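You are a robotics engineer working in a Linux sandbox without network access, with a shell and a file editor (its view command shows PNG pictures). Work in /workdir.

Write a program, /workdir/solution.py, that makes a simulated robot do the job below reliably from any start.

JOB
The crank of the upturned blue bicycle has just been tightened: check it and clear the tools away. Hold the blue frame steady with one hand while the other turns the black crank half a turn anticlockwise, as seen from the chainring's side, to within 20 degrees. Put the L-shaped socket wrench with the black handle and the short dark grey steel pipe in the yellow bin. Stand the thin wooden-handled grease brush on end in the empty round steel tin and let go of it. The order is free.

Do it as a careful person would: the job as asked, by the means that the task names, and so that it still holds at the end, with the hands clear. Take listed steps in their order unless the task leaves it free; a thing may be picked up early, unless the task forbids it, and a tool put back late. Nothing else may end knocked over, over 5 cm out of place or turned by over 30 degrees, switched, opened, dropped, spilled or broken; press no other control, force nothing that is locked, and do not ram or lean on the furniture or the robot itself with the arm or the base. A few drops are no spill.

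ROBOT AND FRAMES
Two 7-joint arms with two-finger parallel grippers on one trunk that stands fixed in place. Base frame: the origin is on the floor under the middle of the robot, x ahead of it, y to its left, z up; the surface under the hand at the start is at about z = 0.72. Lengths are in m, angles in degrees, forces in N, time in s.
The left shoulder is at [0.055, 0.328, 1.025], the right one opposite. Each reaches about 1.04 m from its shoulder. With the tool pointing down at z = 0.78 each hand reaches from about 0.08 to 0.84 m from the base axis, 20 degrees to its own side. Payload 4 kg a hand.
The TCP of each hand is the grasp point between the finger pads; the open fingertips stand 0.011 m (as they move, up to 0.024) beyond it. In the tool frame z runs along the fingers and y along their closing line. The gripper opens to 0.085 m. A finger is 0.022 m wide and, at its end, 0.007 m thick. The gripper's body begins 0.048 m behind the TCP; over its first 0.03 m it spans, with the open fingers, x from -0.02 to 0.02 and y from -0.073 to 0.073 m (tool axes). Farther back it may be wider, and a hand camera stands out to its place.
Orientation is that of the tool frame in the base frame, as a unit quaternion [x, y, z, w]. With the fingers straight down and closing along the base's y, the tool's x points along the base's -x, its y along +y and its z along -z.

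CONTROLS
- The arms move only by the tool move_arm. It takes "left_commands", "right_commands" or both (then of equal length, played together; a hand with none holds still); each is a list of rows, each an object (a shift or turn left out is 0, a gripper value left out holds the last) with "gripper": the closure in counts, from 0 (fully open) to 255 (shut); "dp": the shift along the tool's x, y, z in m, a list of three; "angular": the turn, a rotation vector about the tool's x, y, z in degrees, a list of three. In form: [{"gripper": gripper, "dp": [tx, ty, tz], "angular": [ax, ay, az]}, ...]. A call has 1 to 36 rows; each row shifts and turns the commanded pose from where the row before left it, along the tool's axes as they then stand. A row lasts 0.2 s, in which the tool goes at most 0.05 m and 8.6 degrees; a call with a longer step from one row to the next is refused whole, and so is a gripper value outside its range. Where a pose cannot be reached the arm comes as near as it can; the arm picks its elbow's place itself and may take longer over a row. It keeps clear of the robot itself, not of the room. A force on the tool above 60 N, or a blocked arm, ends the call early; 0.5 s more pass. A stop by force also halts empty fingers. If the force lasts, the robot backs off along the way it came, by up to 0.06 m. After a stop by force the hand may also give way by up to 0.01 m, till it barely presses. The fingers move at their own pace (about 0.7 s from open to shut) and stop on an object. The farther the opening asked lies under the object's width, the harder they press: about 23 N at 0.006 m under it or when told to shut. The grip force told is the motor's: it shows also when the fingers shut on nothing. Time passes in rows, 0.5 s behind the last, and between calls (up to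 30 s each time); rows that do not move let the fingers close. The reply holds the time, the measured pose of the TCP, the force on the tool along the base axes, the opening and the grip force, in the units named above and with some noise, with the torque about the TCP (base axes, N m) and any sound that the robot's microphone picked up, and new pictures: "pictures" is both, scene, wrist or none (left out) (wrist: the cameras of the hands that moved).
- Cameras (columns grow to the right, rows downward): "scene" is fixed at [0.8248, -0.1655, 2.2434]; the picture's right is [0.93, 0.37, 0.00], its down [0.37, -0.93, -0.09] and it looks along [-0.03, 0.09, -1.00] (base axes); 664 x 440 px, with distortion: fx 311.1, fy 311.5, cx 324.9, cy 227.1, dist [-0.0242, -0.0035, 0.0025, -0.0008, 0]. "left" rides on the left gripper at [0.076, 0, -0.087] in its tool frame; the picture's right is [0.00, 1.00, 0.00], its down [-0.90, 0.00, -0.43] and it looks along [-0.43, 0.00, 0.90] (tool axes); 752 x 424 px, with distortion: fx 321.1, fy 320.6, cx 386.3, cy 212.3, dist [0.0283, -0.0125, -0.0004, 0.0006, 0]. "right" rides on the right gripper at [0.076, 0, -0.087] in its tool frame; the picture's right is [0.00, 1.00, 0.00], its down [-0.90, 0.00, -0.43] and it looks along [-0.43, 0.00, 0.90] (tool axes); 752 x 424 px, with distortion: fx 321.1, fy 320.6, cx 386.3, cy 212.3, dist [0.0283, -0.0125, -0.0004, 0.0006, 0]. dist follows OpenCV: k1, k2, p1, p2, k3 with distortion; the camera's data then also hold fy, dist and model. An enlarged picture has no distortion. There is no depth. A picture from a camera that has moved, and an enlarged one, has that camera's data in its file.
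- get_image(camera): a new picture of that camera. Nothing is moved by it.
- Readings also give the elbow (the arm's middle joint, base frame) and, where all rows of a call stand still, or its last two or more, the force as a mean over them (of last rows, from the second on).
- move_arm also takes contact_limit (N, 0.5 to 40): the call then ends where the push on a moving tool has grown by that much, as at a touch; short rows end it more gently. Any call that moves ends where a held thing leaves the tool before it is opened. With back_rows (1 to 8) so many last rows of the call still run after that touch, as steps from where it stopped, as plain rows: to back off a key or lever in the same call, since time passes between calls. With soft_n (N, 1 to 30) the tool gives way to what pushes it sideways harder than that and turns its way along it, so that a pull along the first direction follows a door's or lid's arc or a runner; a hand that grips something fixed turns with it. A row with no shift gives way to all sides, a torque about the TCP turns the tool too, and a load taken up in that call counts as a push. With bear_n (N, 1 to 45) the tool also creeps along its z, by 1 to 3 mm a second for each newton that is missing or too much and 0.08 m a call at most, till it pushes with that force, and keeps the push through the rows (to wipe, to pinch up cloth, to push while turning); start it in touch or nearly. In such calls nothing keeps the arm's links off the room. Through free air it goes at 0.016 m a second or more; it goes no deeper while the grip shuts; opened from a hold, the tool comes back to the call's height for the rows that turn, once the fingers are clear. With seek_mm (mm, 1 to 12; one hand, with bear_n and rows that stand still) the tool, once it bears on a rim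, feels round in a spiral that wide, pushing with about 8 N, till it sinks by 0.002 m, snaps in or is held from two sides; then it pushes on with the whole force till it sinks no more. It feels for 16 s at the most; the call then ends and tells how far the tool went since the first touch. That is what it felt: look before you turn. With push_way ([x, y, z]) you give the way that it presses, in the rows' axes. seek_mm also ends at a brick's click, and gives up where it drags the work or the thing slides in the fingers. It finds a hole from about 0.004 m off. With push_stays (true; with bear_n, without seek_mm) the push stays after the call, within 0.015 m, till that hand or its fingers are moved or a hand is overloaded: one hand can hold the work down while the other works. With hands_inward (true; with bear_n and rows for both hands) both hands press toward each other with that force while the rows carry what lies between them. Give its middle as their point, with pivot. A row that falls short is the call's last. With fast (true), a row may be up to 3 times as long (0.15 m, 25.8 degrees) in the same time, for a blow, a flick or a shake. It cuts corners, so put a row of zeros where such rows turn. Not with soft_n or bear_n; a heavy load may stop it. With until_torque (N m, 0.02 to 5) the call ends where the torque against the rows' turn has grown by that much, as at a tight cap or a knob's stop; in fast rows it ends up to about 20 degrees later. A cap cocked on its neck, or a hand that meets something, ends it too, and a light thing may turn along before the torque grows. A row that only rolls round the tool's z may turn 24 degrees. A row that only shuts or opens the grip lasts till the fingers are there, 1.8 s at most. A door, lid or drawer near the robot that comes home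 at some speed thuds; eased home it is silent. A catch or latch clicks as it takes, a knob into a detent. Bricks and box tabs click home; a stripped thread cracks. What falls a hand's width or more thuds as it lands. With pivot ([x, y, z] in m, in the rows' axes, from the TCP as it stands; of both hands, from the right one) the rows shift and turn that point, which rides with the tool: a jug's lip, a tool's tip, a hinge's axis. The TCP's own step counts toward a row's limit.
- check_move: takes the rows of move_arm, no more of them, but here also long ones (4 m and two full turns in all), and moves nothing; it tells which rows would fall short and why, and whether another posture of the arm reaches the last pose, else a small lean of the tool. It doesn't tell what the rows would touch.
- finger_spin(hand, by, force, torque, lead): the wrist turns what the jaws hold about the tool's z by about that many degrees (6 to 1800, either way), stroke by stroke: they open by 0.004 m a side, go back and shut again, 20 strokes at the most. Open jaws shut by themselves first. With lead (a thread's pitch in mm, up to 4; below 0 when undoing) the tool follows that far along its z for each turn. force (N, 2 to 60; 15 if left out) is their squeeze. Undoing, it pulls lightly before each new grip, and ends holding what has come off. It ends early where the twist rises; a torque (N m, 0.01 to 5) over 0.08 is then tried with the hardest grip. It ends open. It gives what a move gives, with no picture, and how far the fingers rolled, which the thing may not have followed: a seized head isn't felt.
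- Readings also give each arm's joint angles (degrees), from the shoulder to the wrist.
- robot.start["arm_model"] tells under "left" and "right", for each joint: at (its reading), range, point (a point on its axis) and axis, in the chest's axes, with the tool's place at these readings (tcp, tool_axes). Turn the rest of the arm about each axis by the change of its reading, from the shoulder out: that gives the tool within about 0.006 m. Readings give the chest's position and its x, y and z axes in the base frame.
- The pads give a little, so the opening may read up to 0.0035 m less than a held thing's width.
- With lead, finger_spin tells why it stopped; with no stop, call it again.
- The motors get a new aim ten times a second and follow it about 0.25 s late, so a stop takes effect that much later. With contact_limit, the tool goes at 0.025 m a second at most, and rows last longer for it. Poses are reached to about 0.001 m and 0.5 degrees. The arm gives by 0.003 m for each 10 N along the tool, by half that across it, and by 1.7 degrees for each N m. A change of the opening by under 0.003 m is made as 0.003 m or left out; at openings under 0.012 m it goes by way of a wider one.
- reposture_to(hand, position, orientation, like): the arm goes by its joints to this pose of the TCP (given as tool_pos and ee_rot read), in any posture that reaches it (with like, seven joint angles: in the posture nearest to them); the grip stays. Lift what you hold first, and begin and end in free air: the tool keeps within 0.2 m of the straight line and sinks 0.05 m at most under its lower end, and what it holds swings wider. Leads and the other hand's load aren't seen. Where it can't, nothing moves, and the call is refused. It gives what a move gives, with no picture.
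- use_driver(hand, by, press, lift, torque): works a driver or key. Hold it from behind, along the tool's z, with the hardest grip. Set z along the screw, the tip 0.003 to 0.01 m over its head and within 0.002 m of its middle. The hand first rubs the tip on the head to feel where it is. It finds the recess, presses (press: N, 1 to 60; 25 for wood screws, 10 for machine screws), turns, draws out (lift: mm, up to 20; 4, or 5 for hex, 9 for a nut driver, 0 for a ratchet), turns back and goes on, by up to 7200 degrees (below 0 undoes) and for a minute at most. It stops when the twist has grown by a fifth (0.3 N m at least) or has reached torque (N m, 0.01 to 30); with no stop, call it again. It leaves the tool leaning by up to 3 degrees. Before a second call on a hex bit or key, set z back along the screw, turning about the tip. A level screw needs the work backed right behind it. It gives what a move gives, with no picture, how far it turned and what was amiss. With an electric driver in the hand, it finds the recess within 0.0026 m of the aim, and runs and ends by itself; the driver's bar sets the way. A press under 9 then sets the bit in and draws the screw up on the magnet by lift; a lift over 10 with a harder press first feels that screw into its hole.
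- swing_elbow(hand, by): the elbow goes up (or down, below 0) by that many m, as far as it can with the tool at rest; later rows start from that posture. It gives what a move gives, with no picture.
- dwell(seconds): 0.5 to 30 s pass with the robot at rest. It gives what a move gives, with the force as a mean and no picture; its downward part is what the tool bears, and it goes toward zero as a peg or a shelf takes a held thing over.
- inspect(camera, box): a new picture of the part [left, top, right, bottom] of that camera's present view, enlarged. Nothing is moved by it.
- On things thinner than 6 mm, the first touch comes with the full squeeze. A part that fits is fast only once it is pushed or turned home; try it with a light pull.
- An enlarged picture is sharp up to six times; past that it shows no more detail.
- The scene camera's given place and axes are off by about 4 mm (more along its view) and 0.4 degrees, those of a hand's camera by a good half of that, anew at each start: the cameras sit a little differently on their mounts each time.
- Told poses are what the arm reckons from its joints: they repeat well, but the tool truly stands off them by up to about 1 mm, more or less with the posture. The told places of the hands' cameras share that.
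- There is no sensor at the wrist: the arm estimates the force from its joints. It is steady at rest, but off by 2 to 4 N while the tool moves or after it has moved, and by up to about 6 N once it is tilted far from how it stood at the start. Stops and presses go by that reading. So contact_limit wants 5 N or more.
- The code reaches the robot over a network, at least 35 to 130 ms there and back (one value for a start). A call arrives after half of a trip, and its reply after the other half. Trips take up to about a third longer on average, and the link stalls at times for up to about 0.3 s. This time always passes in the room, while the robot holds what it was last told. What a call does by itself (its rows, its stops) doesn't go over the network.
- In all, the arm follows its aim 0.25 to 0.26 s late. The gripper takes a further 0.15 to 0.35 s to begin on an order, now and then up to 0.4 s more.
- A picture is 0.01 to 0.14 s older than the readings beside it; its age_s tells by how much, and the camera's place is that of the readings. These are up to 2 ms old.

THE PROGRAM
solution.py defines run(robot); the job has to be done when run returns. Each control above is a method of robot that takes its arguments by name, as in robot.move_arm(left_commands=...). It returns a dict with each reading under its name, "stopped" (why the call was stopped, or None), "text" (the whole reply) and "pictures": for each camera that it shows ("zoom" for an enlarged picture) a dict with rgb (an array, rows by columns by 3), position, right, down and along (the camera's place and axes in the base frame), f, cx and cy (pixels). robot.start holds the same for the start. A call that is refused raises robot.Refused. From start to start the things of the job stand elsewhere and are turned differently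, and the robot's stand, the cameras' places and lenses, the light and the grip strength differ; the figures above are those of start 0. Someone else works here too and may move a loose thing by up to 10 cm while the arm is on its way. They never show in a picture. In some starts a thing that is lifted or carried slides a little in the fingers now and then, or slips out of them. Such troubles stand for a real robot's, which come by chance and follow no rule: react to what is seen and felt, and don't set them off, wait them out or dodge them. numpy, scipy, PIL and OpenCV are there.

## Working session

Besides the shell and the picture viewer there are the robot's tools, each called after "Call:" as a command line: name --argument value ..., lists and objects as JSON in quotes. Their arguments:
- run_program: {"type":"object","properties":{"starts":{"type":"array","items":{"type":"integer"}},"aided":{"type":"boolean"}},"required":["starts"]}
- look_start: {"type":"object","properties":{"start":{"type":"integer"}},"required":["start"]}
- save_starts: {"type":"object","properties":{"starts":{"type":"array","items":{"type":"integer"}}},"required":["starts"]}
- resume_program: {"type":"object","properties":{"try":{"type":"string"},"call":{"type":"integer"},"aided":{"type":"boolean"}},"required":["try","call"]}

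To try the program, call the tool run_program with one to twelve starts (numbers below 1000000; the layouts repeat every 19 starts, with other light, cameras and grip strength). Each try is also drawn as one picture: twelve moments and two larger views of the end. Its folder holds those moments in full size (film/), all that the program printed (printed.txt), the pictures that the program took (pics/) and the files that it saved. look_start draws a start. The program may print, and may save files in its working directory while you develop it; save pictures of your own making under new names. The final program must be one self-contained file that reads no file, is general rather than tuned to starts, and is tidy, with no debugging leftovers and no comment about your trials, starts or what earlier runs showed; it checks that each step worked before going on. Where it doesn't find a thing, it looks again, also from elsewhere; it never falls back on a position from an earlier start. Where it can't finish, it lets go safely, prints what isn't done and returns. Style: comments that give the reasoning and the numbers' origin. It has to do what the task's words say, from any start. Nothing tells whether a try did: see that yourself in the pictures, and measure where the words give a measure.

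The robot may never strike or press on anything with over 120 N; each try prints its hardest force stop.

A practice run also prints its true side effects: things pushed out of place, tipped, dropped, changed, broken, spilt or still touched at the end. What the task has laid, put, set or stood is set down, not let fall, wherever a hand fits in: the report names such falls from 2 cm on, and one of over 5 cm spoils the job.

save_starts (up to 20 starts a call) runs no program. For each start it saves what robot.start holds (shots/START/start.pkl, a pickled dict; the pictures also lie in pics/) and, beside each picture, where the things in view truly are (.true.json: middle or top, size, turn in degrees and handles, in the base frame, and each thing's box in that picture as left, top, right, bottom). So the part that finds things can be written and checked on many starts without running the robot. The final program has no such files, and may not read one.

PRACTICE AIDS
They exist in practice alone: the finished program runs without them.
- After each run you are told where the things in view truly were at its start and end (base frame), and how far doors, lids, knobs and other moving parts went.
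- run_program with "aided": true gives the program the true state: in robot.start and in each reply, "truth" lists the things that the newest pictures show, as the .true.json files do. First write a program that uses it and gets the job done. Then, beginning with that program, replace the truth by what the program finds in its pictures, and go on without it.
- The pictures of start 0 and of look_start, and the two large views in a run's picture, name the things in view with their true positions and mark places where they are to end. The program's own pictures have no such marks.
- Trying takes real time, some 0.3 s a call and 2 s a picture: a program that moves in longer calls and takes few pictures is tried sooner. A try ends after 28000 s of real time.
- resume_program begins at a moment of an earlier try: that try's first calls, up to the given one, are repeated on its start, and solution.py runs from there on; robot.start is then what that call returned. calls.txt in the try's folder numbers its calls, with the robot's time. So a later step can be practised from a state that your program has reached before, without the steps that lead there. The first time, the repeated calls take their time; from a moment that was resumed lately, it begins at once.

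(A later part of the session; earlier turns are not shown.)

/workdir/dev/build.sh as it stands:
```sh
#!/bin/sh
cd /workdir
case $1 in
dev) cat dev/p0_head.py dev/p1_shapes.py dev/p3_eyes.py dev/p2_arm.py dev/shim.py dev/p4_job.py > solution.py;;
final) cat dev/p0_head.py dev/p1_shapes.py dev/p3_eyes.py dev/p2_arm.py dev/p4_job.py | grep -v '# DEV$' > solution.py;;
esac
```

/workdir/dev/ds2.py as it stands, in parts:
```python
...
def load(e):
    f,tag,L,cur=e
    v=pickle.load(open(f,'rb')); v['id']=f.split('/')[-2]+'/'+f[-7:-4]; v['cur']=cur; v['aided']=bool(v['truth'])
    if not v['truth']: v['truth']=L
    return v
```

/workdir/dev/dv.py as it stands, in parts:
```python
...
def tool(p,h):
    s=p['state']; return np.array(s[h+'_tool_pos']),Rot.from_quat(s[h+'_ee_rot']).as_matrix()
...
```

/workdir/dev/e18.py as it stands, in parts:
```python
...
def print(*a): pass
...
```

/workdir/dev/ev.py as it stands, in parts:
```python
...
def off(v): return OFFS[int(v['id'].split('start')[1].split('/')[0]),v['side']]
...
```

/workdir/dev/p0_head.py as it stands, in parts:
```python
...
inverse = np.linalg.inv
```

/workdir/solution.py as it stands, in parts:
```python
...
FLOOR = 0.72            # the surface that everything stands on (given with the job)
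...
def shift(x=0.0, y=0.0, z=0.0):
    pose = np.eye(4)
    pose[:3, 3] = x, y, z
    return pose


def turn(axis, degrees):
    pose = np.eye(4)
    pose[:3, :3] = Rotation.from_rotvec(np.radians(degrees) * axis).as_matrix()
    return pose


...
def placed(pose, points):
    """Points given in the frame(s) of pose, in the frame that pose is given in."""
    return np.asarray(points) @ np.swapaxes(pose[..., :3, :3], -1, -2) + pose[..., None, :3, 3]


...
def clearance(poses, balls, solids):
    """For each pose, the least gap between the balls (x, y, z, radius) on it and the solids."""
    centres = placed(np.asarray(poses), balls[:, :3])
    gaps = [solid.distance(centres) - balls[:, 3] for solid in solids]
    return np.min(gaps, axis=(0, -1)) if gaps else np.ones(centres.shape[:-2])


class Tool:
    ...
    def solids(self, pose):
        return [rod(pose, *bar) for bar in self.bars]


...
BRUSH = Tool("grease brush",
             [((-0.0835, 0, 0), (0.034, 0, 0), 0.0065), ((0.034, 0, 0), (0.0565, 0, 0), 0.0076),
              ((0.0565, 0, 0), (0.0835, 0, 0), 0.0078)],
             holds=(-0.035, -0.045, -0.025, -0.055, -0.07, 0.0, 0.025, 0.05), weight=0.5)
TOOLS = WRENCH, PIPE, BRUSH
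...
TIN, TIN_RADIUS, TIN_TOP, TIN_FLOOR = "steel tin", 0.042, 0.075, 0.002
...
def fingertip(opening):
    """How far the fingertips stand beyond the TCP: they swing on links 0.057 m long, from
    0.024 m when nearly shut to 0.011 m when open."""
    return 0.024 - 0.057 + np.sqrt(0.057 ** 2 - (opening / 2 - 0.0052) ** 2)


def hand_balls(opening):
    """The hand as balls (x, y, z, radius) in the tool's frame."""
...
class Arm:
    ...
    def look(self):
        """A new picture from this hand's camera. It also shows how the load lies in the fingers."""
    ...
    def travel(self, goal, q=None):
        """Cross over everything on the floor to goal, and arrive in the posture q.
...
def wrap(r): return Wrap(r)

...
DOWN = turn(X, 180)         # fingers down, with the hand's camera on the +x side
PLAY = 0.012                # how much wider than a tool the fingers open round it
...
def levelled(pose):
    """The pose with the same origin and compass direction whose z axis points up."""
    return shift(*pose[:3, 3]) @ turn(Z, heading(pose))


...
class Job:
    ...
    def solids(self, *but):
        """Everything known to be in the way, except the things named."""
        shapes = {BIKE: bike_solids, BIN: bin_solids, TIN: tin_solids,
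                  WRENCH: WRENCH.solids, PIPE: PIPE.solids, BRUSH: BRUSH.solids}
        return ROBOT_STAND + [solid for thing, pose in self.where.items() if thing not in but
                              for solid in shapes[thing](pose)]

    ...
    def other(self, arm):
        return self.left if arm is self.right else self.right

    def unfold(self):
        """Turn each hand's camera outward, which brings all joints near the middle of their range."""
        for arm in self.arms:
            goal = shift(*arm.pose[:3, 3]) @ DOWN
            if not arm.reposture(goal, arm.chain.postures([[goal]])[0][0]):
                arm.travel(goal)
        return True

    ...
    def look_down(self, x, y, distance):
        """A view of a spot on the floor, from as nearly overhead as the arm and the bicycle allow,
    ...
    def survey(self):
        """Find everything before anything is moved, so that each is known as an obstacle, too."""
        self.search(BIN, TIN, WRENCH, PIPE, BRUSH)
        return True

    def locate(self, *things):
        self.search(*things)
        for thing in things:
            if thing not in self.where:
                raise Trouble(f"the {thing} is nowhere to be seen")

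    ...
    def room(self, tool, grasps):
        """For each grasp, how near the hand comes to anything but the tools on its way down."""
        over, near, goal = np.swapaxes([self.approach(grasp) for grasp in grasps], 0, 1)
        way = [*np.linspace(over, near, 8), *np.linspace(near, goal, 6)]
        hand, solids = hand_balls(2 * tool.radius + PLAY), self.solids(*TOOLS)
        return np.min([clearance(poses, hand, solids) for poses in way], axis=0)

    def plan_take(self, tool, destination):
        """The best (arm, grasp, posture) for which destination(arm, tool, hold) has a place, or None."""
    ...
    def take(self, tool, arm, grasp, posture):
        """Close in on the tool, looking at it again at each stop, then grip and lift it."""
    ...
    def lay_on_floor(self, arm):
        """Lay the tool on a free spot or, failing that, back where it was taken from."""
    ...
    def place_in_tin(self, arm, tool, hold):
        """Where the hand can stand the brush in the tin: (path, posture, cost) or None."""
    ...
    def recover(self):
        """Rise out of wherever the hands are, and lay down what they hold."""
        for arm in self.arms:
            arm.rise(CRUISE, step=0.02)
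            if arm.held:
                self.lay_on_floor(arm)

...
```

View /workdir/v/show.png

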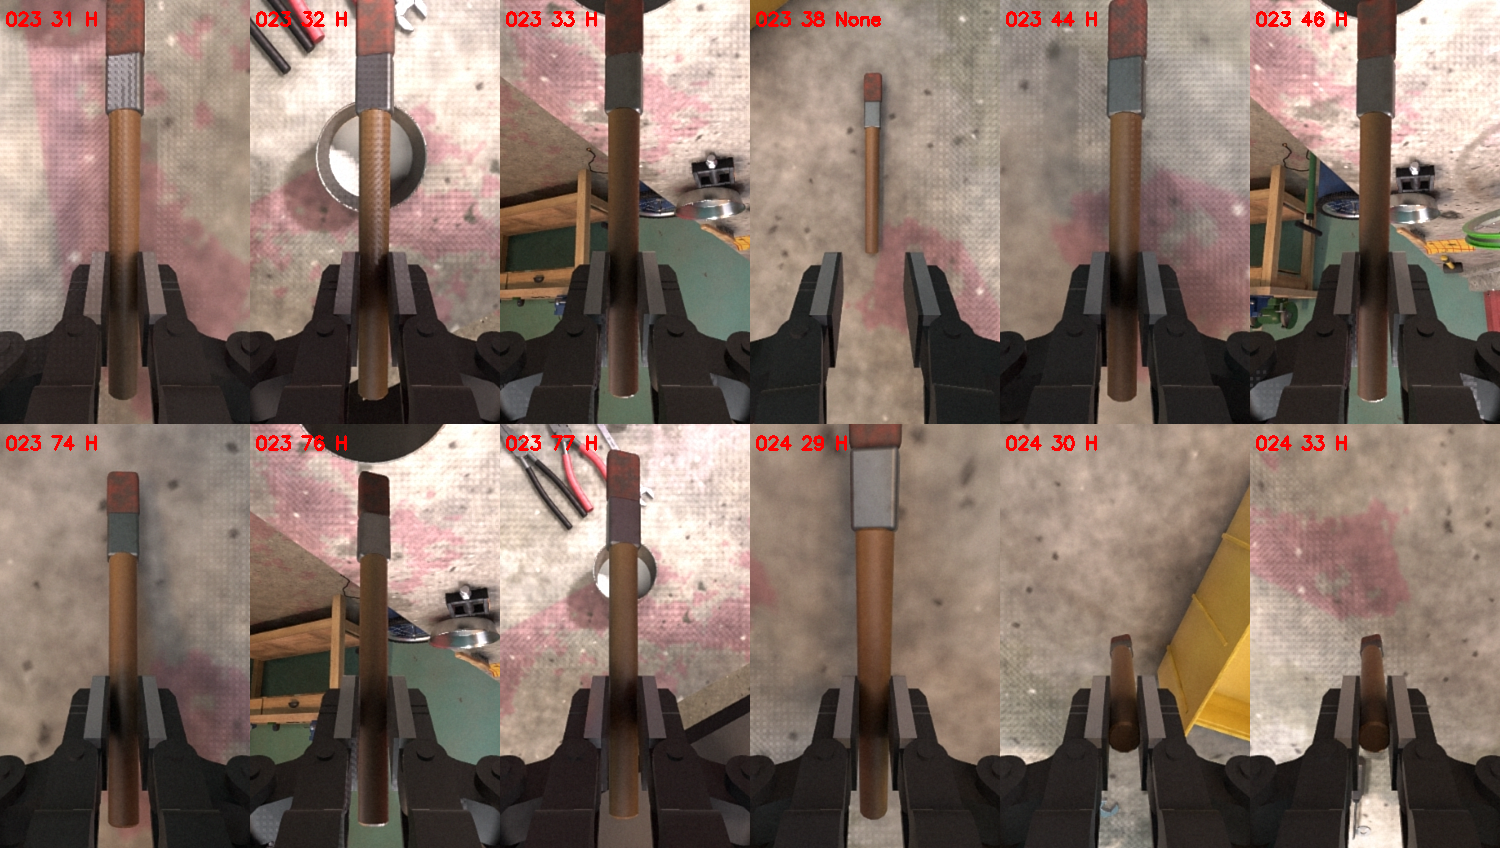

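```bash
cd /workdir; cat runs/*/log.txt 2>/dev/null | grep -a "left the fingers\|no longer\|off the plan" | sed 's/[0-9.]* m and [0-9]* degrees//' | sort | uniq -c | sort -rn; echo; cat runs/*/log.txt | grep -a "^  hold" | awk '{t=$2" "$3; s=$4; if (s<0) s=-s; b=(s>0.0045)?"big":"small"; c[t" "b]++} END{for(k in c) print k,c[k]}' | sort; echo; grep -a "^  hold" runs/*/log.txt | awk '{s=$5; if (s<0) s=-s; if (s>0.0045) print}' | head -60; cat dev/ds2.py dev/e19.py; cat dev/ds.py
```

```text
     19 Looking again: the grease brush left the fingers.
      8 Looking again: the grease brush is no longer where it was.
      3 Trying again: the grease brush lies  off the plan.
      2 Looking again: the grease brush lies  off the plan.
      1 Trying again: the grease brush left the fingers.

grease brush big 6
grease brush small 255
socket wrench big 2
socket wrench small 171
steel pipe small 143

runs/017_start8/log.txt:  hold socket wrench -0.006 0.45 0.28
runs/019_start34/log.txt:  hold grease brush 0.005 0.5 0.21
runs/020_start67/log.txt:  hold grease brush -0.005 0.56 0.35
runs/021_start88/log.txt:  hold socket wrench -0.008 0.62 -0.05
runs/023_start1003/log.txt:  hold grease brush -0.005 0.52 0.3
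runs/023_start1010/log.txt:  hold grease brush -0.014 0.54 -0.13
runs/023_start1010/log.txt:  hold grease brush 0.005 0.43 0.09
runs/024_start1010/log.txt:  hold grease brush 0.03 0.34 0.09
# views with truth: aided truth where there is some, else the layout's start truth for things not yet touched
import glob,pickle,json,re,os,numpy as np
def layout(n):
    d=json.load(open(f'/workdir/shots/{n%19}/pics/000_scene.true.json'))
    return {t['name']:t for t in (d['things'] if 'things' in d else next(v for v in d.values() if isinstance(v,list)))}
def index(pat='0(1[05-9]|[2-9].)_'):
    out=[]
    for run in sorted(glob.glob('/workdir/runs/0*_start*')):
        if not re.search(pat,run) or not os.path.exists(run+'/log.txt'): continue
        n=int(run.split('start')[1]); L=layout(n); touched=set()
        cur=None
        for ln in open(run+'/log.txt'):
            m=re.match(r'  plan (socket wrench|steel pipe|grease brush)',ln)
            if m: cur=m.group(1)
            m=re.match(r'  view (\d+) (\S+)',ln)
            if m:
                if m.group(2).startswith('take'): touched.add(cur)
                out.append((run+'/v%03d.pkl'%int(m.group(1)),m.group(2),{k:t for k,t in L.items() if k not in touched},cur))
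    return out
def load(e):
    f,tag,L,cur=e
    v=pickle.load(open(f,'rb')); v['id']=f.split('/')[-2]+'/'+f[-7:-4]; v['cur']=cur; v['aided']=bool(v['truth'])
    if not v['truth']: v['truth']=L
    return v
# 2-DOF (slide, pitch) of held tools against the hold at the grasp
from ev import *
import ds2,collections
if __import__('os').path.exists('/tmp/patch.py'): exec(open('/tmp/patch.py').read())
def grid(tool,w,hand,hold):
    grip=inverse(hold)[:3,3]; # TCP in the tool frame
    px=grip[0]-grip[2]*inverse(hold)[0,2]/inverse(hold)[2,2]
    G=np.array([(s,p) for s in np.arange(-20,20.1,1) for p in np.arange(-16,16.1,1)])
    H=np.array([hold@shift(px)@turn(Y,p)@shift(s/1000-px) for s,p in G])
    m,sh=merits([w],sketch_held(tool),hand@H,0.002)
    return G,m,sh
def one(es):
    out=[]; first=None
    for e in es:
        v=ds2.load(e)
        if not v['held']: continue
        tool=BY[v['held']]
        if v['tag'].startswith('take'): first=v['hold']
        if first is None: continue
        o=v.get('offset'); w=mkview(v,False,o if o is not None and np.any(o) else off(v))
        G,m,sh=grid(tool,w,v['hand'],first); i=m.argmax(); z=np.flatnonzero((G==0).all(1))[0]; p0=np.flatnonzero(G[:,1]==0); j=p0[m[p0].argmax()]
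        out.append((v['held'],v['id'],v['tag'][:4],G[i],m[i],m[z],G[j][0],m[j],first[0,0]>0))
    return out
if __name__=='__main__':
    D=collections.defaultdict(list)
    for e in ds2.index('0(1[5-9]|[2-9].)_'):
        if e[1].startswith(('take','carry','look_down<stand')): D[e[0][:-9]].append(e)
    R=sum(pmap(one,list(D.values())),[]); pickle.dump(R,open('/tmp/e19.pkl','wb'))
    for t in ('grease brush','steel pipe','socket wrench'):
        g=[r for r in R if r[0]==t]; a=np.array([r[3] for r in g])
        print(t,len(g),'slide',np.percentile(a[:,0],[0,5,50,95,100]),'pitch',np.percentile(a[:,1],[0,5,50,95,100]),'best',np.percentile([r[4] for r in g],[0,5,50]).round(2),'gain',np.percentile([r[4]-r[5] for r in g],[50,80,95]).round(2))
        for r in sorted(g,key=lambda r:r[5]-r[4])[:12]: print('   ',r[1],r[2],r[3],'best %.2f zero %.2f slideonly %d %.2f'%r[4:8],r[8])
import glob,pickle,numpy as np,re
def files(pat='*'):
    fs=sorted(glob.glob('/workdir/runs/00[78]_start*/v*.pkl')+glob.glob('/workdir/runs/0[1-9][0-9]_start*/v*.pkl'))
    return [f for f in fs if re.search(pat,f)] if pat!='*' else fs
def load(f):
    v=pickle.load(open(f,'rb')); v['id']=f.split('/')[-2]+'/'+f[-7:-4]; return v
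```

```bash
cd /workdir/dev; python3 - <<'E'
import glob,pickle,numpy as np
n=0
for f in sorted(glob.glob('/workdir/runs/0*_start*/v*.pkl')):
    if not any(k in f for k in ('007_','008_','009_','010_','011_')): continue
    v=pickle.load(open(f,'rb'))
    if v['held']=='grease brush' and v['truth']:
        print(f[-22:],v['tag'],v['truth'].get('grease brush')); n+=1
        if n>5: break
E
cat inject.py; ls -la /workdir; df -h /workdir | tail -1
```

```text
ns/007_start1/v025.pkl take<clear_away {'name': 'grease brush', 'centre': [0.496, -0.09, 0.768], 'size': [0.167, 0.017, 0.014], 'yaw': -146.0, 'tilt': 4, 'foot_top_z': [0.76, 0.776]}
ns/007_start1/v026.pkl carry<stand_in_tin {'name': 'grease brush', 'centre': [0.295, -0.314, 0.914], 'size': [0.167, 0.017, 0.014], 'yaw': 49.0, 'tilt': 77, 'foot_top_z': [0.831, 0.996]}
ns/007_start1/v027.pkl watch<carry {'name': 'grease brush', 'centre': [0.295, -0.314, 0.913], 'size': [0.167, 0.017, 0.014], 'yaw': 49.0, 'tilt': 77, 'foot_top_z': [0.831, 0.996]}
ns/007_start1/v028.pkl stand_in_tin<clear_away {'name': 'grease brush', 'centre': [0.28, -0.329, 0.806], 'size': [0.167, 0.017, 0.014], 'yaw': 49.0, 'tilt': 76, 'foot_top_z': [0.723, 0.889]}
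ns/007_start6/v031.pkl take<clear_away {'name': 'grease brush', 'centre': [0.289, -0.29, 0.767], 'size': [0.167, 0.017, 0.014], 'yaw': 51.0, 'tilt': 15, 'foot_top_z': [0.757, 0.776]}
ns/007_start6/v035.pkl take<clear_away {'name': 'grease brush', 'centre': [0.265, -0.309, 0.767], 'size': [0.167, 0.017, 0.014], 'yaw': 62.0, 'tilt': 15, 'foot_top_z': [0.758, 0.777]}

_carry=Job.carry; _done=set()
def _c(self,arm,container,destination):
    p=_carry(self,arm,container,destination)
    if arm.held not in _done:
        _done.add(arm.held); raise Trouble('injected')
    return p
Job.carry=_c
total 124
drwxr-xr-x   8 agent agent  4096 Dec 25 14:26 .
drwxr-xr-x  22 root  root   4096 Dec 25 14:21 ..
drwxr-xr-x   2 agent agent  4096 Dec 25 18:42 dev
drwxr-xr-x   2 agent agent  4096 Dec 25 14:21 pics
drwxr-xr-x  88 agent agent  4096 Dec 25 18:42 runs
drwxr-xr-x 101 agent agent  4096 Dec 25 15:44 shots
-rw-r--r--   1 agent agent 88054 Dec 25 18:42 solution.py
drwxr-xr-x   3 agent agent  4096 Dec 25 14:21 start0
-rw-r--r--   1 agent agent   872 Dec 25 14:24 tab.py
drwxr-xr-x   2 agent agent  4096 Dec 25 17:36 v
/dev/vda        252G  6.9G   75G   9% /
```

```bash
cd /workdir/dev; cat > e28.py <<'E'
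# collect held-brush views, with the hold at the grasp and (aided) the true tip
from ev import *
import glob,ds
out=[]
for run in sorted(glob.glob('/workdir/runs/0*_start*')):
    first=None
    for f in sorted(glob.glob(run+'/v*.pkl')):
        try: v=ds.load(f)
        except Exception as e: print(f,e); continue
        if not isinstance(v,dict) or v.get('held')!='grease brush': continue
        if v['tag'].startswith('take'): first=v['hold']
        if first is None: continue
        v['first']=first
        o=v.get('offset')
        if o is None or not np.any(o):
            try: o=off(v)
            except KeyError: continue
        v['offset']=o
        v['truth']={k:t for k,t in v['truth'].items() if k=='grease brush'}
        out.append(v)
pickle.dump(out,open('/tmp/heldbrush.pkl','wb')); print(len(out),sum(bool(v['truth']) for v in out))
import collections
print(collections.Counter((round(np.degrees(np.arctan2(v['first'][2,0],v['first'][0,0]))/5)*5) for v in out))
for v in out:
    if v['truth']:
        t=v['truth']['grease brush']; c=(inverse(v['hand'])@[*t['centre'],1])[:3]
        print(v['id'],v['tag'][:5],(1000*(c-v['first'][:3,3])).round(1),t['tilt'])
E
python3 e28.py | head -80
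```

```text
418 157
Counter({30: 301, 20: 99, 170: 8, 0: 6, -175: 2, -150: 1, 10: 1})
007_start1/025 take< [-0.2  0.2 -0.2] 4
007_start1/026 carry [ 0.6 -0.9 -0.5] 77
007_start1/027 watch [ 1.5 -0.8  0.1] 77
007_start1/028 stand [ 1.2 -0.5 -0.5] 76
007_start6/031 take< [-0.2 -1.2  0.5] 15
007_start6/035 take< [-0.4 -1.2  0.2] 15
007_start6/042 take< [ 0.7 -0.9  0.7] 7
007_start6/043 carry [ 0.6 -0.6  1.2] 76
007_start6/044 watch [ 0.6 -0.6  1.2] 76
007_start6/045 stand [ 0.3 -0.9  1.5] 76
007_start8/028 take< [-0.2  1.3  1.5] 9
007_start8/032 take< [0.8 1.3 1. ] 168
007_start8/036 take< [-0.   0.7  0.7] 10
007_start8/037 carry [-0.8  0.8  1.1] 77
007_start8/038 watch [-0.8  0.8  1.1] 77
007_start8/039 stand [-0.4  0.7  0.9] 77
008_start0/025 take< [0.7 1.2 0.6] 2
008_start0/026 look_ [ 1.9 -0.1  1. ] 29
008_start0/027 carry [ 0.9 -0.9  0.3] 77
008_start0/028 watch [ 0.9 -0.9  0.3] 77
008_start0/029 stand [ 1.9 -1.1 -0.1] 76
008_start10/037 take< [ 0.4 -0.7  0.6] 2
008_start10/038 look_ [ 0.5 -1.5  0.4] 4
008_start10/039 carry [-1.4  0.1 -0.5] 77
008_start10/040 watch [-1.4  0.1 -0.5] 77
008_start10/041 stand [-1.1  0.7 -0.2] 77
008_start2/025 take< [ 0.2 -0.   0.5] 1
008_start2/026 look_ [-0.9 -1.4 -0.1] 12
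008_start2/027 carry [-0.8 -0.2 -0.3] 77
008_start2/028 watch [-0.8 -0.2 -0.3] 77
008_start2/029 stand [-0.8 -0.4 -0. ] 77
008_start3/025 take< [-0.3  0.4  0.1] 8
008_start3/026 look_ [0.5 1.2 0.5] 8
008_start3/027 carry [0.5 0.9 0.7] 76
008_start3/028 watch [0.5 0.9 0.7] 76
008_start3/029 stand [1.2 1.  0.1] 76
008_start4/025 take< [-0.1 -0.3 -0.3] 2
008_start4/026 look_ [-1.1  0.5  0.2] 21
008_start4/027 carry [-1.2 -0.1  0.2] 77
008_start4/028 watch [-1.2 -0.1  0.2] 77
008_start4/029 stand [ 0.2  0.6 -0. ] 77
008_start5/026 take< [-0.4 -0.2  0.7] 1
008_start5/027 look_ [-1.   0.1  0.2] 11
008_start5/028 carry [-0.6  0.5  0.1] 77
008_start5/029 watch [0.1 0.5 0.8] 77
008_start5/030 stand [-0.3 -0.1  0.1] 77
008_start7/025 take< [ 0.1 -0.3  0.6] 18
008_start7/026 look_ [0.3 0.2 0.1] 37
008_start7/027 carry [ 0.3 -0.4  0.5] 77
008_start7/028 watch [ 0.3 -0.4  0.5] 77
008_start7/029 stand [0.6 0.4 0.4] 77
008_start9/025 take< [0.1 1.  0.4] 2
008_start9/026 look_ [0.4 0.2 0.1] 11
008_start9/027 carry [ 0.  -0.1  0.5] 77
008_start9/028 watch [-0.5  0.4  1.2] 77
008_start9/029 stand [ 1.1 -0.1  0.3] 76
010_start11/025 take< [-0.1  0.2 -0.2] 2
010_start11/026 look_ [-0.5 -0.4  0.2] 20
010_start11/027 carry [-0.6 -0.6  0.2] 81
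010_start11/028 watch [-0.6 -0.6  0.2] 81
010_start11/029 stand [-0.4 -0.1  0.2] 81
010_start12/025 take< [-0.2 -0.6  0.3] 2
010_start12/026 look_ [ 0.3 -0.6  0.6] 13
010_start12/027 carry [-0.3 -0.7  0.2] 81
010_start12/028 watch [ 0.5 -0.7  0.8] 81
010_start12/029 stand [ 0.2 -0.3 -0.3] 81
010_start13/025 take< [-0.1 -0.3 -0.2] 5
010_start13/026 look_ [-0.4 -0.7  0.3] 21
010_start13/027 carry [-0.  -0.7  0.1] 81
010_start13/028 watch [-0.  -0.7  0.1] 81
010_start13/029 stand [-0.4 -0.9  0.1] 80
010_start14/025 take< [-0.1  0.8  0.1] 4
010_start14/026 look_ [ 1.9 -1.6  0.5] 21
010_start14/027 carry [ 0.9 -1.   0.9] 80
010_start14/028 watch [ 0.9 -1.   0.9] 80
010_start14/029 stand [ 0.9 -1.  -0.2] 80
010_start15/025 take< [ 0.2 -0.1  0.7] 1
010_start15/026 look_ [-0.2  0.5 -0.1] 15
```

```bash
cd /workdir/dev; cat > x_hold.py <<'E'

def run(robot):
    robot = wrap(robot)
    job = Job(robot); job.unfold(); job.survey()
    want = {}
    def grasps(self, tool):
        lying = self.where[tool]
        opening = 2 * tool.radius + PLAY
        tips = [(x, y * (opening / 2 + 0.0075), fingertip(opening - PLAY / 2)) for x in (-0.011, 0.011) for y in (-1, 1)]
        pose = levelled(lying) @ shift(want['h']) @ turn(Y, -want['p']) @ DOWN
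        sink = (placed(pose, tips)[:, 2].min() - FLOOR - 0.0015) / -pose[2, 2]
        poses = np.array([pose @ shift(z=sink)])
        loose = [solid for other in TOOLS if other is not tool and other in self.where for solid in other.solids(self.where[other])]
        ok = (clearance(poses, hand_balls(opening), loose) > 0.0) & (self.room(tool, poses) > 0.004)
        return poses, np.where(ok, 0, np.inf)
    G = Job.grasps
    for want['p'], want['h'] in ((30, -0.035), (42, -0.035), (52, -0.055), (60, -0.03), (10, -0.06)):
        try:
            job.recover(); job.locate(BRUSH)
            Job.grasps = G if want['p'] == 30 else grasps
            plan = job.plan_take(BRUSH, job.place_on_floor)
            if not plan: print('no plan', want); continue
            job.take(BRUSH, *plan); arm = plan[0]
            job.look_down(0.45, 0.0, 0.4); job.look_down(*job.where[TIN][:2, 3], 0.32)
            if place := job.place_in_tin(arm, BRUSH, arm.hold):
                arm.travel(place[0][0], place[1]); arm.look()
            job.lay_on_floor(arm)
            print('ok', want)
        except Lost as lost:
            print('LOST', want); job.presumed[BRUSH] = lost.place
        except Trouble as t:
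            print('trouble', want, t)
E
sh build.sh dev; cat x_hold.py >> ../solution.py
```

```text
(no output)
```

Call:
run_program --starts '[1003,1004,1007,1009,67,34]' --aided true

```text
start 1003: the program ran to its end; ended at 432 s after 221 calls; force stops 0; side effects: none; picture: runs/025_start1003/film.png
truly, at the start (base frame, m): bicycle frame middle [0.969, 0.11, 1.018], turned -90.0 degrees; crank middle [0.914, 0.061, 1.289], turned to -0.5 degrees (shut 0.0, open 360.0); socket wrench middle [0.753, -0.122, 0.73], turned -168.0 degrees; spares bin middle [0.413, 0.33, 0.782], turned -86.0 degrees; steel pipe middle [0.797, -0.184, 0.732], turned -157.0 degrees; grease brush middle [0.473, -0.053, 0.727], turned -89.0 degrees; open tin middle [0.376, -0.363, 0.757], turned 178.0 degrees
truly, at the end (base frame, m): bicycle frame middle [0.969, 0.11, 1.018], turned -90.0 degrees; crank middle [0.914, 0.061, 1.289], turned to -0.5 degrees (shut 0.0, open 360.0); socket wrench middle [0.753, -0.122, 0.73], turned -168.0 degrees; spares bin middle [0.413, 0.33, 0.782], turned -86.0 degrees; steel pipe middle [0.797, -0.184, 0.732], turned -157.0 degrees; grease brush middle [0.553, -0.046, 0.727], turned 43.0 degrees; open tin middle [0.376, -0.363, 0.757], turned 178.0 degrees; steel pin middle [0.679, -0.049, 0.723], turned -177.0 degrees; screwdriver middle [0.658, 0.111, 0.728], turned -152.0 degrees; pliers handle middle [0.627, -0.264, 0.725], turned to 0.0 degrees (shut 0.0, open 28.0); black pliers middle [0.625, -0.275, 0.725], turned 10.0 degrees; crank dust cap middle [0.742, -0.016, 0.724], turned -90.0 degrees; 10 mm spanner middle [0.73, 0.028, 0.723], turned 152.0 degrees; pliers handle middle [0.618, -0.32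, 0.726], turned to 0.0 degrees (shut 0.0, open 28.0); crank dust cap middle [0.75, 0.05, 0.724], turned -90.0 degrees; red pliers middle [0.623, -0.342, 0.726], turned 2.0 degrees
truly, parts that move: crank turns from 0 (shut) to 360 (open) degrees: -0.5 at the start, -0.5 to -0.5 on the way, -0.5 at the end; chain turns from -100 (shut) to 100 (open) degrees: -3.7 at the start, -3.7 to -3.7 on the way, -3.7 at the end; chain turns from -100 (shut) to 100 (open) degrees: 3.9 at the start, 3.9 to 3.9 on the way, 3.9 at the end; chain turns from -100 (shut) to 100 (open) degrees: -7.2 at the start, -7.2 to -7.2 on the way, -7.2 at the end; chain turns from -100 (shut) to 100 (open) degrees: 13.7 at the start, 13.7 to 13.7 on the way, 13.7 at the end; chain turns from -100 (shut) to 100 (open) degrees: 0.4 at the start, 0.4 to 0.4 on the way, 0.4 at the end; chain turns from -100 (shut) to 100 (open) degrees: 21.3 at the start, 21.3 to 21.3 on the way, 21.3 at the end; rear derailleur turns from -14 (shut) to 14 (open) degrees: -0.4 at the start, -0.4 to -0.4 on the way, -0.4 at the end
LOST {'p': 30, 'h': -0.035}
ok {'p': 42, 'h': -0.035}
ok {'p': 52, 'h': -0.055}
LOST {'p': 60, 'h': -0.03}
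LOST {'p': 10, 'h': -0.06}

start 1004: the program ran to its end; ended at 340 s after 164 calls; force stops 0; side effects: none; picture: runs/025_start1004/film.png
truly, at the start (base frame, m): bicycle frame middle [0.969, 0.06, 1.018], turned -90.0 degrees; crank middle [0.914, 0.011, 1.289], turned to -0.5 degrees (shut 0.0, open 360.0); socket wrench middle [0.753, -0.172, 0.73], turned -168.0 degrees; spares bin middle [0.335, 0.217, 0.782], turned -56.0 degrees; steel pipe middle [0.797, -0.234, 0.732], turned -157.0 degrees; grease brush middle [0.321, -0.144, 0.727], turned -24.0 degrees; open tin middle [0.357, -0.257, 0.757], turned 38.0 degrees
truly, at the end (base frame, m): bicycle frame middle [0.969, 0.06, 1.018], turned -90.0 degrees; crank middle [0.914, 0.011, 1.289], turned to -0.5 degrees (shut 0.0, open 360.0); socket wrench middle [0.753, -0.172, 0.73], turned -168.0 degrees; spares bin middle [0.335, 0.217, 0.782], turned -56.0 degrees; steel pipe middle [0.797, -0.234, 0.732], turned -157.0 degrees; grease brush middle [0.433, -0.001, 0.726], turned 59.0 degrees; open tin middle [0.357, -0.257, 0.757], turned 38.0 degrees; screwdriver middle [0.658, 0.061, 0.728], turned -152.0 degrees; 10 mm spanner middle [0.73, -0.022, 0.723], turned 152.0 degrees; crank dust cap middle [0.742, -0.066, 0.724], turned -90.0 degrees; pliers handle middle [0.627, -0.314, 0.725], turned to 0.0 degrees (shut 0.0, open 28.0); crank dust cap middle [0.75, 0.0, 0.724], turned -90.0 degrees; black pliers middle [0.625, -0.325, 0.725], turned 10.0 degrees; pliers handle middle [0.618, -0.37, 0.726], turned to 0.0 degrees (shut 0.0, open 28.0); red pliers middle [0.623, -0.392, 0.726], turned 2.0 degrees
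truly, parts that move: crank turns from 0 (shut) to 360 (open) degrees: -0.5 at the start, -0.5 to -0.5 on the way, -0.5 at the end; chain turns from -100 (shut) to 100 (open) degrees: -9.2 at the start, -9.2 to -9.2 on the way, -9.2 at the end; chain turns from -100 (shut) to 100 (open) degrees: -3.4 at the start, -3.4 to -3.4 on the way, -3.4 at the end; chain turns from -100 (shut) to 100 (open) degrees: -2.5 at the start, -2.5 to -2.5 on the way, -2.5 at the end; chain turns from -100 (shut) to 100 (open) degrees: -7.2 at the start, -7.2 to -7.2 on the way, -7.2 at the end; chain turns from -100 (shut) to 100 (open) degrees: 3.9 at the start, 3.9 to 3.9 on the way, 3.9 at the end; chain turns from -100 (shut) to 100 (open) degrees: 0.4 at the start, 0.4 to 0.4 on the way, 0.4 at the end; chain turns from -100 (shut) to 100 (open) degrees: 13.7 at the start, 13.7 to 13.7 on the way, 13.7 at the end
trouble {'p': 30, 'h': -0.035} the grease brush is no longer where it was
ok {'p': 42, 'h': -0.035}
ok {'p': 52, 'h': -0.055}
ok {'p': 60, 'h': -0.03}
ok {'p': 10, 'h': -0.06}

start 1007: the program ran to its end; ended at 420 s after 198 calls; force stops 0; side effects: none; picture: runs/025_start1007/film.png
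truly, at the start (base frame, m): bicycle frame middle [0.969, 0.11, 1.018], turned -90.0 degrees; crank middle [0.914, 0.061, 1.289], turned to -0.5 degrees (shut 0.0, open 360.0); socket wrench middle [0.753, -0.122, 0.73], turned -168.0 degrees; spares bin middle [0.363, 0.399, 0.782], turned -156.0 degrees; steel pipe middle [0.797, -0.184, 0.732], turned -157.0 degrees; grease brush middle [0.515, -0.037, 0.727], turned 100.0 degrees; open tin middle [0.406, -0.388, 0.757], turned 108.0 degrees
truly, at the end (base frame, m): bicycle frame middle [0.969, 0.11, 1.018], turned -90.0 degrees; crank middle [0.914, 0.061, 1.289], turned to -0.5 degrees (shut 0.0, open 360.0); socket wrench middle [0.753, -0.122, 0.73], turned -168.0 degrees; spares bin middle [0.363, 0.399, 0.782], turned -156.0 degrees; steel pipe middle [0.797, -0.184, 0.732], turned -157.0 degrees; grease brush middle [0.436, 0.048, 0.726], turned 90.0 degrees; open tin middle [0.406, -0.388, 0.757], turned 108.0 degrees; screwdriver middle [0.658, 0.111, 0.728], turned -152.0 degrees; steel pin middle [0.679, -0.049, 0.723], turned -177.0 degrees; 10 mm spanner middle [0.73, 0.028, 0.723], turned 152.0 degrees; crank dust cap middle [0.742, -0.016, 0.724], turned -90.0 degrees; pliers handle middle [0.627, -0.264, 0.725], turned to 0.0 degrees (shut 0.0, open 28.0); crank dust cap middle [0.75, 0.05, 0.724], turned -90.0 degrees; black pliers middle [0.625, -0.275, 0.725], turned 10.0 degrees; pliers handle middle [0.618, -0.32, 0.726], turned to 0.0 degrees (shut 0.0, open 28.0); black bicycle middle [0.516, 0.876, 1.161], turned -90.0 degrees
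truly, parts that move: crank turns from 0 (shut) to 360 (open) degrees: -0.5 at the start, -0.5 to -0.5 on the way, -0.5 at the end; chain turns from -100 (shut) to 100 (open) degrees: -1.8 at the start, -1.8 to -1.8 on the way, -1.8 at the end; chain turns from -100 (shut) to 100 (open) degrees: -2.5 at the start, -2.5 to -2.5 on the way, -2.5 at the end; chain turns from -100 (shut) to 100 (open) degrees: 3.9 at the start, 3.9 to 3.9 on the way, 3.9 at the end; chain turns from -100 (shut) to 100 (open) degrees: 7.3 at the start, 7.3 to 7.3 on the way, 7.3 at the end; chain turns from -100 (shut) to 100 (open) degrees: -7.2 at the start, -7.2 to -7.2 on the way, -7.2 at the end; chain turns from -100 (shut) to 100 (open) degrees: 13.7 at the start, 13.7 to 13.7 on the way, 13.7 at the end; chain turns from -100 (shut) to 100 (open) degrees: 0.4 at the start, 0.4 to 0.4 on the way, 0.4 at the end
ok {'p': 30, 'h': -0.035}
ok {'p': 42, 'h': -0.035}
ok {'p': 52, 'h': -0.055}
ok {'p': 60, 'h': -0.03}
ok {'p': 10, 'h': -0.06}

start 1009: the program ran to its end; ended at 386 s after 188 calls; force stops 0; side effects: none; picture: runs/025_start1009/film.png
truly, at the start (base frame, m): bicycle frame middle [0.969, 0.06, 1.018], turned -90.0 degrees; crank middle [0.914, 0.011, 1.289], turned to -0.5 degrees (shut 0.0, open 360.0); socket wrench middle [0.753, -0.172, 0.73], turned -168.0 degrees; spares bin middle [0.375, 0.339, 0.782], turned 88.0 degrees; steel pipe middle [0.797, -0.234, 0.732], turned -157.0 degrees; grease brush middle [0.34, -0.021, 0.727], turned 85.0 degrees; open tin middle [0.561, -0.169, 0.757], turned -4.0 degrees
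truly, at the end (base frame, m): bicycle frame middle [0.969, 0.06, 1.018], turned -90.0 degrees; crank middle [0.914, 0.011, 1.289], turned to -0.5 degrees (shut 0.0, open 360.0); socket wrench middle [0.753, -0.172, 0.73], turned -168.0 degrees; spares bin middle [0.375, 0.339, 0.782], turned 88.0 degrees; steel pipe middle [0.797, -0.234, 0.732], turned -157.0 degrees; grease brush middle [0.411, -0.001, 0.726], turned 60.0 degrees; open tin middle [0.561, -0.169, 0.757], turned -4.0 degrees; screwdriver middle [0.658, 0.061, 0.728], turned -152.0 degrees; steel pin middle [0.679, -0.099, 0.723], turned -177.0 degrees; 10 mm spanner middle [0.73, -0.022, 0.723], turned 152.0 degrees; pliers handle middle [0.627, -0.314, 0.725], turned to 0.0 degrees (shut 0.0, open 28.0); crank dust cap middle [0.742, -0.066, 0.724], turned -90.0 degrees; black pliers middle [0.625, -0.325, 0.725], turned 10.0 degrees; crank dust cap middle [0.75, 0.0, 0.724], turned -90.0 degrees; pliers handle middle [0.618, -0.37, 0.726], turned to 0.0 degrees (shut 0.0, open 28.0)
truly, parts that move: crank turns from 0 (shut) to 360 (open) degrees: -0.5 at the start, -0.5 to -0.5 on the way, -0.5 at the end; chain turns from -100 (shut) to 100 (open) degrees: -7.2 at the start, -7.2 to -7.2 on the way, -7.2 at the end; chain turns from -100 (shut) to 100 (open) degrees: -3.7 at the start, -3.7 to -3.7 on the way, -3.7 at the end; chain turns from -100 (shut) to 100 (open) degrees: 3.9 at the start, 3.9 to 3.9 on the way, 3.9 at the end; chain turns from -100 (shut) to 100 (open) degrees: 0.4 at the start, 0.4 to 0.4 on the way, 0.4 at the end; chain turns from -100 (shut) to 100 (open) degrees: 13.7 at the start, 13.7 to 13.7 on the way, 13.7 at the end; chain turns from -100 (shut) to 100 (open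) degrees: -4.7 at the start, -4.7 to -4.7 on the way, -4.7 at the end; sliding jaw slides from 0 (shut) to 30 (open) mm: 24 at the start, 24 to 24 on the way, 24 at the end
ok {'p': 30, 'h': -0.035}
ok {'p': 42, 'h': -0.035}
ok {'p': 52, 'h': -0.055}
ok {'p': 60, 'h': -0.03}
ok {'p': 10, 'h': -0.06}

start 67: the program ran to its end; ended at 182 s after 83 calls; force stops 0; side effects: none; picture: runs/025_start67/film.png
truly, at the start (base frame, m): bicycle frame middle [0.969, 0.06, 1.018], turned -90.0 degrees; crank middle [0.914, 0.011, 1.289], turned to -0.5 degrees (shut 0.0, open 360.0); socket wrench middle [0.753, -0.172, 0.73], turned -168.0 degrees; spares bin middle [0.338, 0.383, 0.782], turned 115.0 degrees; steel pipe middle [0.797, -0.234, 0.732], turned -157.0 degrees; grease brush middle [0.335, -0.219, 0.727], turned 1.0 degrees; open tin middle [0.435, -0.422, 0.757], turned 25.0 degrees
truly, at the end (base frame, m): bicycle frame middle [0.969, 0.06, 1.018], turned -90.0 degrees; crank middle [0.914, 0.011, 1.289], turned to -0.5 degrees (shut 0.0, open 360.0); socket wrench middle [0.753, -0.172, 0.73], turned -168.0 degrees; spares bin middle [0.338, 0.383, 0.782], turned 115.0 degrees; steel pipe middle [0.797, -0.234, 0.732], turned -157.0 degrees; grease brush middle [0.466, -0.013, 0.737], turned -23.0 degrees; open tin middle [0.435, -0.422, 0.757], turned 25.0 degrees; screwdriver middle [0.658, 0.061, 0.728], turned -152.0 degrees; 10 mm spanner middle [0.73, -0.022, 0.723], turned 152.0 degrees
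truly, parts that move: crank turns from 0 (shut) to 360 (open) degrees: -0.5 at the start, -0.5 to -0.5 on the way, -0.5 at the end; chain turns from -100 (shut) to 100 (open) degrees: -7.2 at the start, -7.2 to -7.2 on the way, -7.2 at the end; chain turns from -100 (shut) to 100 (open) degrees: 0.4 at the start, 0.4 to 0.4 on the way, 0.4 at the end; sliding jaw slides from 0 (shut) to 30 (open) mm: 24 at the start, 24 to 24 on the way, 24 at the end; rear derailleur turns from -14 (shut) to 14 (open) degrees: -0.4 at the start, -0.4 to -0.4 on the way, -0.4 at the end; pliers handle turns from 0 (shut) to 28 (open) degrees: 0 at the start, 0 to 0 on the way, 0 at the end; pliers handle turns from 0 (shut) to 28 (open) degrees: 0 at the start, 0 to 0 on the way, 0 at the end; pliers handle turns from 0 (shut) to 28 (open) degrees: 0 at the start, 0 to 0 on the way, 0 at the end
LOST {'p': 30, 'h': -0.035}
LOST {'p': 42, 'h': -0.035}
no plan {'p': 52, 'h': -0.055}
no plan {'p': 60, 'h': -0.03}
LOST {'p': 10, 'h': -0.06}

start 34: the program ran to its end; ended at 256 s after 114 calls; force stops 0; side effects: none; picture: runs/025_start34/film.png
truly, at the start (base frame, m): bicycle frame middle [0.969, 0.11, 1.018], turned -90.0 degrees; crank middle [0.914, 0.061, 1.289], turned to -0.5 degrees (shut 0.0, open 360.0); socket wrench middle [0.753, -0.122, 0.73], turned -168.0 degrees; spares bin middle [0.413, 0.33, 0.782], turned -86.0 degrees; steel pipe middle [0.797, -0.184, 0.732], turned -157.0 degrees; grease brush middle [0.473, -0.053, 0.727], turned -89.0 degrees; open tin middle [0.376, -0.363, 0.757], turned 178.0 degrees
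truly, at the end (base frame, m): bicycle frame middle [0.969, 0.11, 1.018], turned -90.0 degrees; crank middle [0.914, 0.061, 1.289], turned to -0.5 degrees (shut 0.0, open 360.0); socket wrench middle [0.753, -0.122, 0.73], turned -168.0 degrees; spares bin middle [0.413, 0.33, 0.782], turned -86.0 degrees; steel pipe middle [0.797, -0.184, 0.732], turned -157.0 degrees; grease brush middle [0.406, 0.102, 0.728], turned 56.0 degrees; open tin middle [0.376, -0.363, 0.757], turned 178.0 degrees; screwdriver middle [0.658, 0.111, 0.728], turned -152.0 degrees; steel pin middle [0.679, -0.049, 0.723], turned -177.0 degrees; 10 mm spanner middle [0.73, 0.028, 0.723], turned 152.0 degrees; 22 mm washer middle [0.712, 0.154, 0.721], turned -90.0 degrees; crank dust cap middle [0.742, -0.016, 0.724], turned -90.0 degrees; crank dust cap middle [0.75, 0.05, 0.724], turned -90.0 degrees; pliers handle middle [0.627, -0.264, 0.725], turned to 0.0 degrees (shut 0.0, open 28.0); black pliers middle [0.625, -0.275, 0.725], turned 10.0 degrees; rusty bolt middle [0.813, 0.001, 0.726], turned -90.0 degrees
truly, parts that move: crank turns from 0 (shut) to 360 (open) degrees: -0.5 at the start, -0.5 to -0.5 on the way, -0.5 at the end; chain turns from -100 (shut) to 100 (open) degrees: 3.9 at the start, 3.9 to 3.9 on the way, 3.9 at the end; chain turns from -100 (shut) to 100 (open) degrees: -7.2 at the start, -7.2 to -7.2 on the way, -7.2 at the end; chain turns from -100 (shut) to 100 (open) degrees: 14.9 at the start, 14.9 to 14.9 on the way, 14.9 at the end; chain turns from -100 (shut) to 100 (open) degrees: 13.7 at the start, 13.7 to 13.7 on the way, 13.7 at the end; chain turns from -100 (shut) to 100 (open) degrees: 0.4 at the start, 0.4 to 0.4 on the way, 0.4 at the end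; rear derailleur turns from -14 (shut) to 14 (open) degrees: -0.4 at the start, -0.4 to -0.4 on the way, -0.4 at the end; sliding jaw slides from 0 (shut) to 30 (open) mm: 24 at the start, 24 to 24 on the way, 24 at the end
trouble {'p': 30, 'h': -0.035} the grease brush is no longer where it was
ok {'p': 42, 'h': -0.035}
LOST {'p': 52, 'h': -0.055}
LOST {'p': 60, 'h': -0.03}
LOST {'p': 10, 'h': -0.06}
```

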